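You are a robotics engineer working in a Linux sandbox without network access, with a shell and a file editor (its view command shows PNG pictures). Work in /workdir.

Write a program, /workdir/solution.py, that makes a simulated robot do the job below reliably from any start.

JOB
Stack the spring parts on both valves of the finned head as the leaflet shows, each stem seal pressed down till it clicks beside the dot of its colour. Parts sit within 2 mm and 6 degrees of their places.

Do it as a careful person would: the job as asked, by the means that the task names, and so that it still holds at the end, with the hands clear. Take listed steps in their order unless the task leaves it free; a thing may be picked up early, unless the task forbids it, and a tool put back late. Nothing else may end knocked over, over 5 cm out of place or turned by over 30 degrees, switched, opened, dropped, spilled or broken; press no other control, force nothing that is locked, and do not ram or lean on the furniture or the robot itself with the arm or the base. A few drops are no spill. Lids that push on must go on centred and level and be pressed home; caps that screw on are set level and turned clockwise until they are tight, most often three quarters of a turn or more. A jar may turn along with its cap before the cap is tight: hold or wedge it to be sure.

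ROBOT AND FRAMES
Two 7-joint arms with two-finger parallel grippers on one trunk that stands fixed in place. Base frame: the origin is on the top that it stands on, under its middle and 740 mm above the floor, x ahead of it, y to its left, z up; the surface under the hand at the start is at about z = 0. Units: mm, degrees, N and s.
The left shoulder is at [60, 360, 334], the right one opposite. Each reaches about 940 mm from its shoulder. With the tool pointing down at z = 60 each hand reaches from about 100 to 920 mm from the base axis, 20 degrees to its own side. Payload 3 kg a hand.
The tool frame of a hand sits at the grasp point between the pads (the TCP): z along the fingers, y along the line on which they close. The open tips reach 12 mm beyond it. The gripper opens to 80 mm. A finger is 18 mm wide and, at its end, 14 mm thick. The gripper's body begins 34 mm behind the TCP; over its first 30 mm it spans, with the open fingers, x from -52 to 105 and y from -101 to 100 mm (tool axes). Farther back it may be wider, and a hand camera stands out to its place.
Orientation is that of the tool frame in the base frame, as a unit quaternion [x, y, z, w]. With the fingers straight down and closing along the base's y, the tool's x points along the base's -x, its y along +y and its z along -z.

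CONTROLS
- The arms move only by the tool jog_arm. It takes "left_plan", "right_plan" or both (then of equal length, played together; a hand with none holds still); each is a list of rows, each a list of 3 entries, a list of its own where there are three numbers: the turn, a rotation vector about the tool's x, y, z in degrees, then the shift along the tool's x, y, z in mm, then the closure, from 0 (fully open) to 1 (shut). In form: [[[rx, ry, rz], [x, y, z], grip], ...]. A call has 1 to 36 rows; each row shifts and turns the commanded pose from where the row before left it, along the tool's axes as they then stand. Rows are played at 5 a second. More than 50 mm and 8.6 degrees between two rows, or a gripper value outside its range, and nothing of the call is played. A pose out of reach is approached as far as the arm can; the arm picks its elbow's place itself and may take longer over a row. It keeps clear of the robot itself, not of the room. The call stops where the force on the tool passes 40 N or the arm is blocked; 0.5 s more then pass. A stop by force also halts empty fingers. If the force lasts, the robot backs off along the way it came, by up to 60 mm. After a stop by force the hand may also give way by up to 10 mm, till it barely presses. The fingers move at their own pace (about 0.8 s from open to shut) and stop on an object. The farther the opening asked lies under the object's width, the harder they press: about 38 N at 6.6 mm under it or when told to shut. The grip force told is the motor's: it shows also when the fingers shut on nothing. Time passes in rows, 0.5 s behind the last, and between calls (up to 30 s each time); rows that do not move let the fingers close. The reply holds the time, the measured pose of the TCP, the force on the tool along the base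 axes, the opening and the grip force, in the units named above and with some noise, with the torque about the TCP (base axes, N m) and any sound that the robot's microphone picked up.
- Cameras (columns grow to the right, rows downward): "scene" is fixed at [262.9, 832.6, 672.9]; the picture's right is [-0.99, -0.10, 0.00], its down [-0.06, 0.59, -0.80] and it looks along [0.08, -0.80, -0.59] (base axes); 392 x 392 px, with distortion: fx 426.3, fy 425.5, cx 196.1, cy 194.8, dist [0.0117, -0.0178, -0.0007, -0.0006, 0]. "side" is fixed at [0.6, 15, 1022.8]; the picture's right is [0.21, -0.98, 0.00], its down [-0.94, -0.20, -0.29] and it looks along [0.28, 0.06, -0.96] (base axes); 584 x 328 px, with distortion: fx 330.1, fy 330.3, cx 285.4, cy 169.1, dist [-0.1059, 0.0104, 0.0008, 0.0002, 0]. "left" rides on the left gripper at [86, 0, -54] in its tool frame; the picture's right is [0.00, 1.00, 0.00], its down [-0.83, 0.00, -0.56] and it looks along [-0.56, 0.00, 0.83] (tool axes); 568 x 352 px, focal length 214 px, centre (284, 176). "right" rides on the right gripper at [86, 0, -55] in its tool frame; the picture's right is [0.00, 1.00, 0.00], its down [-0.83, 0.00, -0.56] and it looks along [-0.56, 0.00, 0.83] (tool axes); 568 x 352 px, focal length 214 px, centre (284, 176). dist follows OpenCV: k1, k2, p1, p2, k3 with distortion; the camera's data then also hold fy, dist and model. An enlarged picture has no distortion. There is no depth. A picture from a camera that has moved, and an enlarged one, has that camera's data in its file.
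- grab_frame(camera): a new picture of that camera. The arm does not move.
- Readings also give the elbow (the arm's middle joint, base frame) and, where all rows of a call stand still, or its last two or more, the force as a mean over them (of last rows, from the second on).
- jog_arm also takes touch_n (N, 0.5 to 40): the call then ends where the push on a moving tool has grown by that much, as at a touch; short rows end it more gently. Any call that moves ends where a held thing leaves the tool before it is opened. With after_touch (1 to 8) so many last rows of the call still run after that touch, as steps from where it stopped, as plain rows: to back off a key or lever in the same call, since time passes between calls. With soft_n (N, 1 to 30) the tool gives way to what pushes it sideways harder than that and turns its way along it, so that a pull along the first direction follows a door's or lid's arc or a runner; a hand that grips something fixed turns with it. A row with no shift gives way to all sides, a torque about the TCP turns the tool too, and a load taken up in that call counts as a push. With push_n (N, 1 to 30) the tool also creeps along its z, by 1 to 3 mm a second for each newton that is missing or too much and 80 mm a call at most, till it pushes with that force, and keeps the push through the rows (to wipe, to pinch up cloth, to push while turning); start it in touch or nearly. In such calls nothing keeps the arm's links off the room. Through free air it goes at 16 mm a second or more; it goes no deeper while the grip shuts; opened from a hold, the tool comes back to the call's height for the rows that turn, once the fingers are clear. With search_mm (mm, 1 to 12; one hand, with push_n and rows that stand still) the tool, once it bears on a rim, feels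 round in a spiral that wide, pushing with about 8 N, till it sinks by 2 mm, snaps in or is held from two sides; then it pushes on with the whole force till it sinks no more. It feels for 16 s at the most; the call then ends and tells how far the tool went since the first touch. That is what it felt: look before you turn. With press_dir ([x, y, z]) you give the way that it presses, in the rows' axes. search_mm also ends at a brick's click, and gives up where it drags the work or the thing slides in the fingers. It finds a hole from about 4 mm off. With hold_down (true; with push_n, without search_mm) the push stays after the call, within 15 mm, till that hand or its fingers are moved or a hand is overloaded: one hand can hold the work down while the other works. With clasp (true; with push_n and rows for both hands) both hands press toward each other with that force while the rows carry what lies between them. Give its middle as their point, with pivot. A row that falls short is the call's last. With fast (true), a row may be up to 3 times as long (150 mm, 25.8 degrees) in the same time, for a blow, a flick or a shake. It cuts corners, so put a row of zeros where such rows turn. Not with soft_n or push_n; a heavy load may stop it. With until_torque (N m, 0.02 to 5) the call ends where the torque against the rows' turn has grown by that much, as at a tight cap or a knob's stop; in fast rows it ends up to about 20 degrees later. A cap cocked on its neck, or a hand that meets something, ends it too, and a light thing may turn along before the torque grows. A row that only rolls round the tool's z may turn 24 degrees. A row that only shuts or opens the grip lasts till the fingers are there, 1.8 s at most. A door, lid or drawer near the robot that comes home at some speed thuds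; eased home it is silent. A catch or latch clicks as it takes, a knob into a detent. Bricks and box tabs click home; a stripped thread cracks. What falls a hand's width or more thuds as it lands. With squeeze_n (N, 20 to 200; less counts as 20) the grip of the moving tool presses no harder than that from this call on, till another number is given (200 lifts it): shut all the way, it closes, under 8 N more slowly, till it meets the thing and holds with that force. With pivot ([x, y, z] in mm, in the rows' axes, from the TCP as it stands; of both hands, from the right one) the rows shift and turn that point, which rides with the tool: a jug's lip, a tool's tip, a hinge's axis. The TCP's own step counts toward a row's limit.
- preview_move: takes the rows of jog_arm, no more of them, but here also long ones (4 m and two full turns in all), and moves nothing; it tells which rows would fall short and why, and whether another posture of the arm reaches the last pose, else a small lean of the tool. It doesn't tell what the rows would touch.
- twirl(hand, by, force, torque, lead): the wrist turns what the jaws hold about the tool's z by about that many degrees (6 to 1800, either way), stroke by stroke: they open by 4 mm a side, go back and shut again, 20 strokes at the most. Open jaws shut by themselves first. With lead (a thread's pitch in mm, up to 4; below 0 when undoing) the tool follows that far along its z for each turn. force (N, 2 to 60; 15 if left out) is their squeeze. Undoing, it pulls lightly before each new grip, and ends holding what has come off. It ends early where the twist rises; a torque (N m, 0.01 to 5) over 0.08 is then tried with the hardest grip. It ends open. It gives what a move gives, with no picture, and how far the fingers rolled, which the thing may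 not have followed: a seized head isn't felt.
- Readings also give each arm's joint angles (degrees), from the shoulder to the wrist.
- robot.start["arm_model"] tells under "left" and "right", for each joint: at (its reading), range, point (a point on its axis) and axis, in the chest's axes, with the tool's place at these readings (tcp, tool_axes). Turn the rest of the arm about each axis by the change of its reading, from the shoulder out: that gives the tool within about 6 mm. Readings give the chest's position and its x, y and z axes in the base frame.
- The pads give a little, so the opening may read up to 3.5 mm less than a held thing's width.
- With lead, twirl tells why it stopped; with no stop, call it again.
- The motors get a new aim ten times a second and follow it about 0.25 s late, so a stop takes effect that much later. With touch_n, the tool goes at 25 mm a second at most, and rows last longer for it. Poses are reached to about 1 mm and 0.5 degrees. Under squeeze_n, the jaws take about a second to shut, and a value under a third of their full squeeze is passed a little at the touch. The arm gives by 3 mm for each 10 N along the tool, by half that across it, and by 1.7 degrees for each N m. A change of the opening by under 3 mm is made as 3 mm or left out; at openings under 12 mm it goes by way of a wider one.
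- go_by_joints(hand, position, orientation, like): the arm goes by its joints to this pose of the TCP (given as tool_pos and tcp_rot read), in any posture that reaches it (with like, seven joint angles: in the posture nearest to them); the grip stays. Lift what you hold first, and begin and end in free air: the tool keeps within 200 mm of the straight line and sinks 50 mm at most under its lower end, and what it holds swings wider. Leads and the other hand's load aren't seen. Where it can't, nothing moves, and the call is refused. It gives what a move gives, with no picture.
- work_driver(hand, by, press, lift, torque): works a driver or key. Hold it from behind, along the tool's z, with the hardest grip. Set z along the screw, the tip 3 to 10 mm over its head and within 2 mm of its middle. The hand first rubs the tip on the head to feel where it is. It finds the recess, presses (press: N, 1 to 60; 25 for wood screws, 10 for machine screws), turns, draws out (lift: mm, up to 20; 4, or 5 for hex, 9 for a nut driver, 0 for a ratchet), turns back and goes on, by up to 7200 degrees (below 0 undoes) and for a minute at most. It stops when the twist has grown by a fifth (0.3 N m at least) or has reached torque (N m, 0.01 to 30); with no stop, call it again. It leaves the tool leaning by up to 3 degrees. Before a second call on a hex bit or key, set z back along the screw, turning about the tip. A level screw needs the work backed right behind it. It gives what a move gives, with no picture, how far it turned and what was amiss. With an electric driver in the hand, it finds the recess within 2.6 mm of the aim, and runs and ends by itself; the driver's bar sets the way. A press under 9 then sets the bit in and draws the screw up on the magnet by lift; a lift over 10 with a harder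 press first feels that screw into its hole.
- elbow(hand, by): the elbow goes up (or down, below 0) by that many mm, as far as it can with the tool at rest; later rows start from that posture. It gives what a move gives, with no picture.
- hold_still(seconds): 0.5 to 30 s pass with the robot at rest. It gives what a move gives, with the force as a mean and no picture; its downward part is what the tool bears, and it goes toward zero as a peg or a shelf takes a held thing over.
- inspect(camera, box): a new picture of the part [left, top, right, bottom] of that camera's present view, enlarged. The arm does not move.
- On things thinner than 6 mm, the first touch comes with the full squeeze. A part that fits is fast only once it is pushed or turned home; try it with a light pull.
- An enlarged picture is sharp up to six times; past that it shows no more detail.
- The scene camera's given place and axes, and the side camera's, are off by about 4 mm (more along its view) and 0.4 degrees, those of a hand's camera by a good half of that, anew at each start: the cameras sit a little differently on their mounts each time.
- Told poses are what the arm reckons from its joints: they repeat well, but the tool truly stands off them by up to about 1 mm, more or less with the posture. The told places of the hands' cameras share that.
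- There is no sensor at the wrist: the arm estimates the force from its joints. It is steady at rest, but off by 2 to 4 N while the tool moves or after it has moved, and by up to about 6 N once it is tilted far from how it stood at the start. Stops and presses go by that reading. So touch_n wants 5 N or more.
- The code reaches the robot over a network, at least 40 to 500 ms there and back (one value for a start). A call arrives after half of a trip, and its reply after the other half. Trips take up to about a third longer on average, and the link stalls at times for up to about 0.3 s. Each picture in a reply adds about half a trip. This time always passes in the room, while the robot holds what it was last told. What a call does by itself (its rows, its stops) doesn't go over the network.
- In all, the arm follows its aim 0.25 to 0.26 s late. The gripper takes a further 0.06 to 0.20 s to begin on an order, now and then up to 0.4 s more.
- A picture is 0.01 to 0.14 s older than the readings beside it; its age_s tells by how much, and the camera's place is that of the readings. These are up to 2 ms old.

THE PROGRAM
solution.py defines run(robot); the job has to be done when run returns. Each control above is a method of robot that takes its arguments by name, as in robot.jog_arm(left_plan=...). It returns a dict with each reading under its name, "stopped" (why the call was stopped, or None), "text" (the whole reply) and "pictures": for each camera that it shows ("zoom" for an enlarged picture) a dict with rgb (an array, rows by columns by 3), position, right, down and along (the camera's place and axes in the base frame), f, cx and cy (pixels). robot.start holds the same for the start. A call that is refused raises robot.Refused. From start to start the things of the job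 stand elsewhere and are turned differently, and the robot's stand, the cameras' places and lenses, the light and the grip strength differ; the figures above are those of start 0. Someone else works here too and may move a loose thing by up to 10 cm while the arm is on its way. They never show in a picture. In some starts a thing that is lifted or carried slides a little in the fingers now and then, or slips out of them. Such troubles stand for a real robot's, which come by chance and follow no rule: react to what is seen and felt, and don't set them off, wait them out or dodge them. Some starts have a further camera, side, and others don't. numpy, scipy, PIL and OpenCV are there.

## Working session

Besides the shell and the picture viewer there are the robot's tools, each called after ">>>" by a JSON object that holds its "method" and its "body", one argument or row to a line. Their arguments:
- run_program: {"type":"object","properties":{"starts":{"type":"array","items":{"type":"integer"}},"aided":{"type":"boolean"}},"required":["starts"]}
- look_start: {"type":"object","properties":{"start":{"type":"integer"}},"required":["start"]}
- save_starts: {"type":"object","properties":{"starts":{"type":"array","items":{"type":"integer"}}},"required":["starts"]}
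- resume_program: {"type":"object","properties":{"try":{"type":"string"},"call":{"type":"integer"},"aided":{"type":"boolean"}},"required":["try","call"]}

Start 0 reads:
time: 0.0
left_tool_pos: [517.8, 428.1, 260.6]
left_tcp_rot: [0.0, 1.0, 0.0, 0.0]
left_contact_force: [0.0, 0.0, 0.0]
left_ft_torque: [0.0, 0.0, 0.0]
left_grip_width: 79.9
left_gripper_force: 0.1
left_joint angles: [-10.3, -9.1, 1.8, 140.4, 0.4, 48.7, -8.8]
left_elbow: [92.1, 362.8, 659.2]
right_tool_pos: [607.8, -38.7, 334.1]
right_tcp_rot: [0.001, 1.0, 0.0, 0.0]
right_contact_force: [0.0, 0.0, 0.0]
right_ft_torque: [0.0, 0.0, 0.0]
right_grip_width: 79.9
right_gripper_force: 0.0
right_joint angles: [26.7, 15.1, 4.1, 98.3, -1.2, 66.6, 31.2]
right_elbow: [202.2, -281.9, 617.9]
chest position: [-0.1, 0.0, 333.9]
chest axes: [[1.0, -0.0004, 0.0], [0.0004, 1.0, 0.0], [0.0, 0.0, 1.0]]
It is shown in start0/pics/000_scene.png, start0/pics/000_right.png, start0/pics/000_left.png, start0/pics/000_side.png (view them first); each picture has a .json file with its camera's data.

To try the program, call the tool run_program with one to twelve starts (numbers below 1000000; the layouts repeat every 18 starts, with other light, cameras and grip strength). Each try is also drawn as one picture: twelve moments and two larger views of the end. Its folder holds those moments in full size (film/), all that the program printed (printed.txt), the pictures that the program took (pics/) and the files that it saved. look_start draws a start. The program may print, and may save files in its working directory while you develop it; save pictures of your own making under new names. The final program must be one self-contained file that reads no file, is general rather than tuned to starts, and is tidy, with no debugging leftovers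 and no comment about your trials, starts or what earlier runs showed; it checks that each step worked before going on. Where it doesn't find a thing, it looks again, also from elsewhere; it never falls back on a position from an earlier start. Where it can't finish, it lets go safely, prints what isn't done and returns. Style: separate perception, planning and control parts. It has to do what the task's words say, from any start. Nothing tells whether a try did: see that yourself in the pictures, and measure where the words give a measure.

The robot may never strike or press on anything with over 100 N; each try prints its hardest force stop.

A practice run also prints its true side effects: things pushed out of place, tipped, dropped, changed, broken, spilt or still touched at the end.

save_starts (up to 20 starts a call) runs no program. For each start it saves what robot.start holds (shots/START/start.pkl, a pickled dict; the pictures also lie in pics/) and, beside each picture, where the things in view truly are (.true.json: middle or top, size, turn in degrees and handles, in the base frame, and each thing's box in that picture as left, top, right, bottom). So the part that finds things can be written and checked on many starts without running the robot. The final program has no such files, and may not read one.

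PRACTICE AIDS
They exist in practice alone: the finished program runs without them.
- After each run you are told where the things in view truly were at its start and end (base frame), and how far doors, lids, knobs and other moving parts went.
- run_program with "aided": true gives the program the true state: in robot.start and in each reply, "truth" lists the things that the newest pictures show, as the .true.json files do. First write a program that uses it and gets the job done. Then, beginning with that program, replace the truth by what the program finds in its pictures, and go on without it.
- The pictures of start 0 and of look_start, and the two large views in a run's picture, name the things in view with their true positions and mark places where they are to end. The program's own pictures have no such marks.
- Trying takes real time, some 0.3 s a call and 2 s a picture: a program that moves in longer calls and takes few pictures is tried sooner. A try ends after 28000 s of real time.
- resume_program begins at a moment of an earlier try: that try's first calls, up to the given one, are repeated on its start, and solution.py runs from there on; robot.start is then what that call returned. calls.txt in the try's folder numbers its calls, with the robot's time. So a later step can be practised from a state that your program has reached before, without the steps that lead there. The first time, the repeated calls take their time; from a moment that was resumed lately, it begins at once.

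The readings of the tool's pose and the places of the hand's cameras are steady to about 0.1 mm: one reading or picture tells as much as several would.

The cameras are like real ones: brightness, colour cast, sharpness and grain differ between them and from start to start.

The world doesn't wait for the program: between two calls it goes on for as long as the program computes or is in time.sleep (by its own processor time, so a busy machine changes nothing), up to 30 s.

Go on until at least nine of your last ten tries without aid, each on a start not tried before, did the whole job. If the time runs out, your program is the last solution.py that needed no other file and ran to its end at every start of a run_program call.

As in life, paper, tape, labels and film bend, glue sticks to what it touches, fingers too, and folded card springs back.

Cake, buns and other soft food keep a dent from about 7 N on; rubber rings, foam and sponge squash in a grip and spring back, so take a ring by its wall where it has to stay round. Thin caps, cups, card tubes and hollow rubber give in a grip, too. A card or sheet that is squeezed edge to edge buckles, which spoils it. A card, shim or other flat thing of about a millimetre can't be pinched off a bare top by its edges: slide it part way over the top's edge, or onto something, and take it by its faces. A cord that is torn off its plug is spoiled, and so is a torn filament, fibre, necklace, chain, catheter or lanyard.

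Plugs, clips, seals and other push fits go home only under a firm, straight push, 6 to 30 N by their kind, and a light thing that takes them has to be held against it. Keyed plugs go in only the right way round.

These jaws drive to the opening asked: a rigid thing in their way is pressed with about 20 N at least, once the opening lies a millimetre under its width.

```bash
cd /workdir; ls -laR . | head -50; for f in start0/pics/*.json; do echo $f; cat $f; echo; done
```

```text
.:
total 16
drwxr-xr-x  4 agent agent 4096 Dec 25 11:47 .
drwxr-xr-x 22 root  root  4096 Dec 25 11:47 ..
drwxr-xr-x  2 agent agent 4096 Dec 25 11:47 pics
drwxr-xr-x  3 agent agent 4096 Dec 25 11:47 start0

./pics:
total 8
drwxr-xr-x 2 agent agent 4096 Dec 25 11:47 .
drwxr-xr-x 4 agent agent 4096 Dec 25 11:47 ..

./start0:
total 12
drwxr-xr-x 3 agent agent 4096 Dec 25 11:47 .
drwxr-xr-x 4 agent agent 4096 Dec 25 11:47 ..
drwxr-xr-x 2 agent agent 4096 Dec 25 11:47 pics

./start0/pics:
total 1020
drwxr-xr-x 2 agent agent   4096 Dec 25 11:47 .
drwxr-xr-x 3 agent agent   4096 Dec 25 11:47 ..
-rw-r--r-- 1 agent agent    189 Jan  1  1970 000_left.json
-rw-r--r-- 1 agent agent 241808 Jan  1  1970 000_left.png
-rw-r--r-- 1 agent agent    193 Jan  1  1970 000_right.json
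-rw-r--r-- 1 agent agent 249414 Jan  1  1970 000_right.png
-rw-r--r-- 1 agent agent    274 Jan  1  1970 000_scene.json
-rw-r--r-- 1 agent agent 267363 Jan  1  1970 000_scene.png
-rw-r--r-- 1 agent agent    271 Jan  1  1970 000_side.json
-rw-r--r-- 1 agent agent 251997 Jan  1  1970 000_side.png
start0/pics/000_left.json
{"position": [432.2, 428.5, 315.1], "right": [0.0011, 1.0, 0.0007], "down": [0.8262, -0.0013, 0.5635], "along": [0.5635, 0.0, -0.8262], "f": 214.2, "cx": 284.0, "cy": 176.0, "age_s": 0.113}
start0/pics/000_right.json
{"position": [522.2, -38.1, 388.9], "right": [0.0013, 1.0, 0.0004], "down": [0.8262, -0.0014, 0.5633], "along": [0.5633, -0.0004, -0.8262], "f": 214.2, "cx": 284.0, "cy": 176.0, "age_s": 0.102}
start0/pics/000_scene.json
{"position": [262.9, 832.6, 672.9], "right": [-0.9945, -0.1044, 0.0], "down": [-0.0621, 0.5913, -0.804], "along": [0.084, -0.7996, -0.5946], "f": 426.3, "cx": 196.1, "cy": 194.8, "fy": 425.5, "dist": [0.0117, -0.0178, -0.0007, -0.0006, 0], "model": "radial", "age_s": 0.112}
start0/pics/000_side.json
{"position": [0.6, 15.0, 1022.8], "right": [0.2105, -0.9776, 0.0], "down": [-0.9369, -0.2017, -0.2856], "along": [0.2792, 0.0601, -0.9583], "f": 330.1, "cx": 285.4, "cy": 169.1, "fy": 330.3, "dist": [-0.1059, 0.0104, 0.0008, 0.0002, 0], "model": "radial", "age_s": 0.109}
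```

View /workdir/start0/pics/000_scene.png

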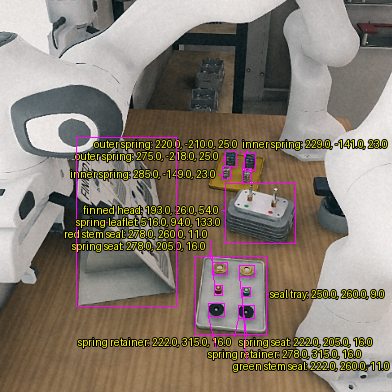

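View /workdir/start0/pics/000_right.png

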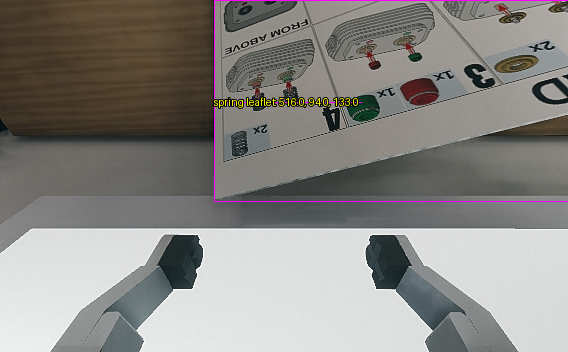

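View /workdir/start0/pics/000_left.png

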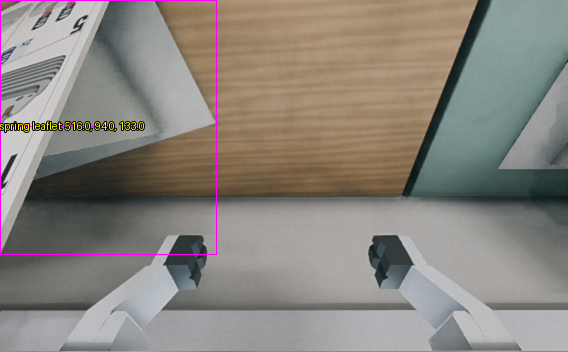

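View /workdir/start0/pics/000_side.png

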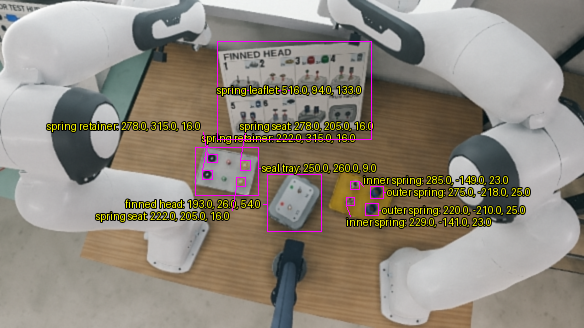

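>>> {"method": "save_starts", "body": {
  "starts": [0,1,2,3,4,5,6,7,8,9,10,11,12,13,14,15,16,17]
}}

```text
shots/0: start.pkl, pics/000_scene.true.json, pics/000_right.true.json, pics/000_left.true.json, pics/000_side.true.json
shots/1: start.pkl, pics/000_scene.true.json, pics/000_right.true.json, pics/000_left.true.json, pics/000_side.true.json
shots/2: start.pkl, pics/000_scene.true.json, pics/000_right.true.json, pics/000_left.true.json, pics/000_side.true.json
shots/3: start.pkl, pics/000_scene.true.json, pics/000_right.true.json, pics/000_left.true.json, pics/000_side.true.json
shots/4: start.pkl, pics/000_scene.true.json, pics/000_right.true.json, pics/000_left.true.json, pics/000_side.true.json
shots/5: start.pkl, pics/000_scene.true.json, pics/000_right.true.json, pics/000_left.true.json, pics/000_side.true.json
shots/6: start.pkl, pics/000_scene.true.json, pics/000_right.true.json, pics/000_left.true.json, pics/000_side.true.json
shots/7: start.pkl, pics/000_scene.true.json, pics/000_right.true.json, pics/000_left.true.json, pics/000_side.true.json
shots/8: start.pkl, pics/000_scene.true.json, pics/000_right.true.json, pics/000_left.true.json, pics/000_side.true.json
shots/9: start.pkl, pics/000_scene.true.json, pics/000_right.true.json, pics/000_left.true.json, pics/000_side.true.json
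shots/10: start.pkl, pics/000_scene.true.json, pics/000_right.true.json, pics/000_left.true.json, pics/000_side.true.json
shots/11: start.pkl, pics/000_scene.true.json, pics/000_right.true.json, pics/000_left.true.json, pics/000_side.true.json
shots/12: start.pkl, pics/000_scene.true.json, pics/000_right.true.json, pics/000_left.true.json, pics/000_side.true.json
shots/13: start.pkl, pics/000_scene.true.json, pics/000_right.true.json, pics/000_left.true.json, pics/000_side.true.json
shots/14: start.pkl, pics/000_scene.true.json, pics/000_right.true.json, pics/000_left.true.json, pics/000_side.true.json
shots/15: start.pkl, pics/000_scene.true.json, pics/000_right.true.json, pics/000_left.true.json, pics/000_side.true.json
shots/16: start.pkl, pics/000_scene.true.json, pics/000_right.true.json, pics/000_left.true.json, pics/000_side.true.json
shots/17: start.pkl, pics/000_scene.true.json, pics/000_right.true.json, pics/000_left.true.json, pics/000_side.true.json
```

```bash
cd /workdir; nproc; free -g; python3 -c "import cv2, scipy, numpy, sys; print(cv2.__version__, scipy.__version__, numpy.__version__, sys.version)"; pip list 2>/dev/null | head -50
```

```text
2
               total        used        free      shared  buff/cache   available
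Mem:               3           0           3           0           0           3
Swap:              0           0           0
4.12.0 1.16.1 2.3.5 3.13.15 (main, Aug  5 2026, 12:25:43) [GCC 15.3.0]
```

```bash
cd /workdir; ls shots/0/pics; cat shots/0/pics/000_side.true.json; echo; cat shots/0/pics/000_scene.true.json; python3 -c "
import pickle
s=pickle.load(open('shots/0/start.pkl','rb'))
for k,v in s.items():
    if k=='pictures':
        for c,p in v.items(): print(c,{a:(b.shape if a=='rgb' else b) for a,b in p.items()})
    else: print(k,v)
"
```

```text
000_left.json
000_left.png
000_left.true.json
000_right.json
000_right.png
000_right.true.json
000_scene.json
000_scene.png
000_scene.true.json
000_side.json
000_side.png
000_side.true.json
{"time_s": 0.0, "things": [{"name": "finned head", "centre": [193.0, 26.0, 54.0], "size": [150.0, 120.0, 107.0], "yaw": 162.0, "tilt": 0, "foot_top_z": [0.0, 107.0], "box": [267, 174, 321, 231]}, {"name": "spring seat", "centre": [222.0, 205.0, 16.0], "size": [31.0, 31.0, 5.0], "yaw": -90.0, "tilt": 0, "foot_top_z": [13.0, 18.0], "box": [236, 177, 245, 186]}, {"name": "inner spring", "centre": [229.0, -141.0, 23.0], "size": [22.0, 22.0, 35.0], "yaw": -98.0, "tilt": 0, "foot_top_z": [5.0, 40.0], "box": [346, 197, 354, 205]}, {"name": "outer spring", "centre": [220.0, -210.0, 25.0], "size": [30.0, 30.0, 40.0], "yaw": -98.0, "tilt": 0, "foot_top_z": [5.0, 45.0], "box": [365, 203, 378, 215]}, {"name": "spring retainer", "centre": [222.0, 315.0, 16.0], "size": [29.0, 29.0, 9.0], "yaw": -90.0, "tilt": 0, "foot_top_z": [11.0, 20.0], "box": [202, 170, 212, 179]}, {"name": "spring seat", "centre": [278.0, 205.0, 16.0], "size": [31.0, 31.0, 5.0], "yaw": -90.0, "tilt": 0, "foot_top_z": [13.0, 18.0], "box": [240, 160, 250, 170]}, {"name": "inner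 spring", "centre": [285.0, -149.0, 23.0], "size": [22.0, 22.0, 35.0], "yaw": -98.0, "tilt": 0, "foot_top_z": [5.0, 40.0], "box": [350, 181, 359, 189]}, {"name": "outer spring", "centre": [275.0, -218.0, 25.0], "size": [30.0, 30.0, 40.0], "yaw": -98.0, "tilt": 0, "foot_top_z": [5.0, 45.0], "box": [370, 186, 383, 198]}, {"name": "spring retainer", "centre": [278.0, 315.0, 16.0], "size": [29.0, 29.0, 9.0], "yaw": -90.0, "tilt": 0, "foot_top_z": [11.0, 20.0], "box": [207, 154, 217, 162]}, {"name": "green stem seal", "centre": [222.0, 260.0, 11.0], "size": [15.0, 15.0, 12.0], "yaw": -90.0, "tilt": 0, "foot_top_z": [5.0, 17.0]}, {"name": "red stem seal", "centre": [278.0, 260.0, 11.0], "size": [15.0, 15.0, 12.0], "yaw": -90.0, "tilt": 0, "foot_top_z": [5.0, 17.0]}, {"name": "spring leaflet", "centre": [516.0, 94.0, 133.0], "size": [420.0, 193.0, 265.0], "yaw": -73.0, "tilt": 0, "foot_top_z": [0.0, 265.0], "box": [217, 41, 371, 139]}, {"name": "seal tray", "centre": [250.0, 260.0, 9.0], "size": [180.0, 130.0, 18.0], "yaw": -90.0, "tilt": 0, "foot_top_z": [0.0, 18.0], "box": [195, 147, 258, 195]}]}
{"time_s": 0.0, "things": [{"name": "finned head", "centre": [193.0, 26.0, 54.0], "size": [150.0, 120.0, 107.0], "yaw": 162.0, "tilt": 0, "foot_top_z": [0.0, 107.0], "box": [225, 183, 295, 243]}, {"name": "spring seat", "centre": [222.0, 205.0, 16.0], "size": [31.0, 31.0, 5.0], "yaw": -90.0, "tilt": 0, "foot_top_z": [13.0, 18.0], "box": [239, 265, 254, 276]}, {"name": "inner spring", "centre": [229.0, -141.0, 23.0], "size": [22.0, 22.0, 35.0], "yaw": -98.0, "tilt": 0, "foot_top_z": [5.0, 40.0], "box": [242, 168, 251, 183]}, {"name": "outer spring", "centre": [220.0, -210.0, 25.0], "size": [30.0, 30.0, 40.0], "yaw": -98.0, "tilt": 0, "foot_top_z": [5.0, 45.0], "box": [244, 153, 255, 170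]}, {"name": "spring retainer", "centre": [222.0, 315.0, 16.0], "size": [29.0, 29.0, 9.0], "yaw": -90.0, "tilt": 0, "foot_top_z": [11.0, 20.0], "box": [238, 305, 254, 318]}, {"name": "spring seat", "centre": [278.0, 205.0, 16.0], "size": [31.0, 31.0, 5.0], "yaw": -90.0, "tilt": 0, "foot_top_z": [13.0, 18.0], "box": [212, 262, 227, 274]}, {"name": "inner spring", "centre": [285.0, -149.0, 23.0], "size": [22.0, 22.0, 35.0], "yaw": -98.0, "tilt": 0, "foot_top_z": [5.0, 40.0], "box": [222, 166, 230, 179]}, {"name": "outer spring", "centre": [275.0, -218.0, 25.0], "size": [30.0, 30.0, 40.0], "yaw": -98.0, "tilt": 0, "foot_top_z": [5.0, 45.0], "box": [225, 151, 236, 166]}, {"name": "spring retainer", "centre": [278.0, 315.0, 16.0], "size": [29.0, 29.0, 9.0], "yaw": -90.0, "tilt": 0, "foot_top_z": [11.0, 20.0], "box": [208, 303, 224, 316]}, {"name": "green stem seal", "centre": [222.0, 260.0, 11.0], "size": [15.0, 15.0, 12.0], "yaw": -90.0, "tilt": 0, "foot_top_z": [5.0, 17.0], "box": [242, 287, 250, 296]}, {"name": "red stem seal", "centre": [278.0, 260.0, 11.0], "size": [15.0, 15.0, 12.0], "yaw": -90.0, "tilt": 0, "foot_top_z": [5.0, 17.0], "box": [214, 285, 222, 295]}, {"name": "spring leaflet", "centre": [516.0, 94.0, 133.0], "size": [420.0, 193.0, 265.0], "yaw": -73.0, "tilt": 0, "foot_top_z": [0.0, 265.0], "box": [76, 137, 176, 306]}, {"name": "seal tray", "centre": [250.0, 260.0, 9.0], "size": [180.0, 130.0, 18.0], "yaw": -90.0, "tilt": 0, "foot_top_z": [0.0, 18.0], "box": [195, 256, 266, 334]}]}stopped None
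text time: 0.0
left_tool_pos: [517.8, 428.1, 260.6]
left_tcp_rot: [0.0, 1.0, 0.0, 0.0]
left_contact_force: [0.0, 0.0, 0.0]
left_ft_torque: [0.0, 0.0, 0.0]
left_grip_width: 79.9
left_gripper_force: 0.1
left_joint angles: [-10.3, -9.1, 1.8, 140.4, 0.4, 48.7, -8.8]
left_elbow: [92.1, 362.8, 659.2]
right_tool_pos: [607.8, -38.7, 334.1]
right_tcp_rot: [0.001, 1.0, 0.0, 0.0]
right_contact_force: [0.0, 0.0, 0.0]
right_ft_torque: [0.0, 0.0, 0.0]
right_grip_width: 79.9
right_gripper_force: 0.0
right_joint angles: [26.7, 15.1, 4.1, 98.3, -1.2, 66.6, 31.2]
right_elbow: [202.2, -281.9, 617.9]
chest position: [-0.1, 0.0, 333.9]
chest axes: [[1.0, -0.0004, 0.0], [0.0004, 1.0, 0.0], [0.0, 0.0, 1.0]]
time 0.0
left_tool_pos [517.8, 428.1, 260.6]
left_tcp_rot [0.0, 1.0, 0.0, 0.0]
left_contact_force [0.0, 0.0, 0.0]
left_ft_torque [0.0, 0.0, 0.0]
left_grip_width 79.9
left_gripper_force 0.1
left_joint angles [-10.3, -9.1, 1.8, 140.4, 0.4, 48.7, -8.8]
left_elbow [92.1, 362.8, 659.2]
right_tool_pos [607.8, -38.7, 334.1]
right_tcp_rot [0.001, 1.0, 0.0, 0.0]
right_contact_force [0.0, 0.0, 0.0]
right_ft_torque [0.0, 0.0, 0.0]
right_grip_width 79.9
right_gripper_force 0.0
right_joint angles [26.7, 15.1, 4.1, 98.3, -1.2, 66.6, 31.2]
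right_elbow [202.2, -281.9, 617.9]
chest position [-0.1, 0.0, 333.9]
chest axes [[1.0, -0.0004, 0.0], [0.0004, 1.0, 0.0], [0.0, 0.0, 1.0]]
scene {'position': array([262.9, 832.6, 672.9]), 'right': array([-0.9945, -0.1044,  0.    ]), 'down': array([-0.0621,  0.5913, -0.804 ]), 'along': array([ 0.084 , -0.7996, -0.5946]), 'f': 426.3, 'cx': 196.1, 'cy': 194.8, 'fy': 425.5, 'dist': array([ 0.0117, -0.0178, -0.0007, -0.0006,  0.    ]), 'model': 'radial', 'age_s': 0.112, 'rgb': (392, 392, 3)}
right {'position': array([522.2, -38.1, 388.9]), 'right': array([1.3e-03, 1.0e+00, 4.0e-04]), 'down': array([ 0.8262, -0.0014,  0.5633]), 'along': array([ 5.633e-01, -4.000e-04, -8.262e-01]), 'f': 214.2, 'cx': 284.0, 'cy': 176.0, 'age_s': 0.102, 'rgb': (352, 568, 3)}
left {'position': array([432.2, 428.5, 315.1]), 'right': array([1.1e-03, 1.0e+00, 7.0e-04]), 'down': array([ 0.8262, -0.0013,  0.5635]), 'along': array([ 0.5635,  0.    , -0.8262]), 'f': 214.2, 'cx': 284.0, 'cy': 176.0, 'age_s': 0.113, 'rgb': (352, 568, 3)}
side {'position': array([6.0000e-01, 1.5000e+01, 1.0228e+03]), 'right': array([ 0.2105, -0.9776,  0.    ]), 'down': array([-0.9369, -0.2017, -0.2856]), 'along': array([ 0.2792,  0.0601, -0.9583]), 'f': 330.1, 'cx': 285.4, 'cy': 169.1, 'fy': 330.3, 'dist': array([-0.1059,  0.0104,  0.0008,  0.0002,  0.    ]), 'model': 'radial', 'age_s': 0.109, 'rgb': (328, 584, 3)}
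arm_model {'left': {'at': [-10.28, -9.06, 1.79, 140.36, 0.37, 48.69, -8.77], 'range': [[-164.0, 164.0], [-99.0, 99.0], [-164.0, 164.0], [6.0, 174.0], [-164.0, 164.0], [-33.0, 179.0], [-209.0, 119.0]], 'point': [[60.0, 360.0, 0.0], [60.0, 360.0, 0.0], [11.0, 351.1, 312.1], [91.6, 363.1, 325.1], [430.6, 414.8, 133.6], [430.6, 414.8, 133.6], [517.6, 428.2, 26.6]], 'axis': [[0.0, 0.0, -1.0], [-0.1785, 0.9839, 0.0], [0.155, 0.0281, -0.9875], [-0.148, 0.989, 0.0049], [-0.7424, -0.1144, 0.6601], [-0.1522, 0.9883, 0.0001], [-0.0001, -0.0001, 1.0]], 'slides': [False, False, False, False, False, False, False], 'tcp': [517.6, 428.2, -73.4], 'tool_axes': [[-1.0, 0.0002, -0.0001], [0.0002, 1.0, 0.0001], [0.0001, 0.0001, -1.0]]}, 'right': {'at': [26.72, 15.12, 4.14, 98.29, -1.17, 66.64, 31.2], 'range': [[-164.0, 164.0], [-99.0, 99.0], [-164.0, 164.0], [6.0, 174.0], [-164.0, 164.0], [-33.0, 179.0], [-209.0, 119.0]], 'point': [[60.0, -360.0, 0.0], [60.0, -360.0, 0.0], [133.6, -322.9, 305.1], [201.9, -281.9, 283.6], [532.4, -83.9, 207.0], [532.4, -83.9, 207.0], [607.7, -38.4, 100.0]], 'axis': [[0.0, 0.0, 1.0], [-0.4496, 0.8932, 0.0], [0.233, 0.1173, 0.9654], [-0.5106, 0.8596, 0.0188], [0.7854, 0.4752, -0.3966], [-0.5176, 0.8556, 0.0001], [-0.0002, 0.0, -1.0]], 'slides': [False, False, False, False, False, False, False], 'tcp': [607.6, -38.4, 0.0], 'tool_axes': [[-1.0, 0.0005, 0.0002], [0.0005, 1.0, 0.0], [-0.0002, 0.0, -1.0]]}}
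```

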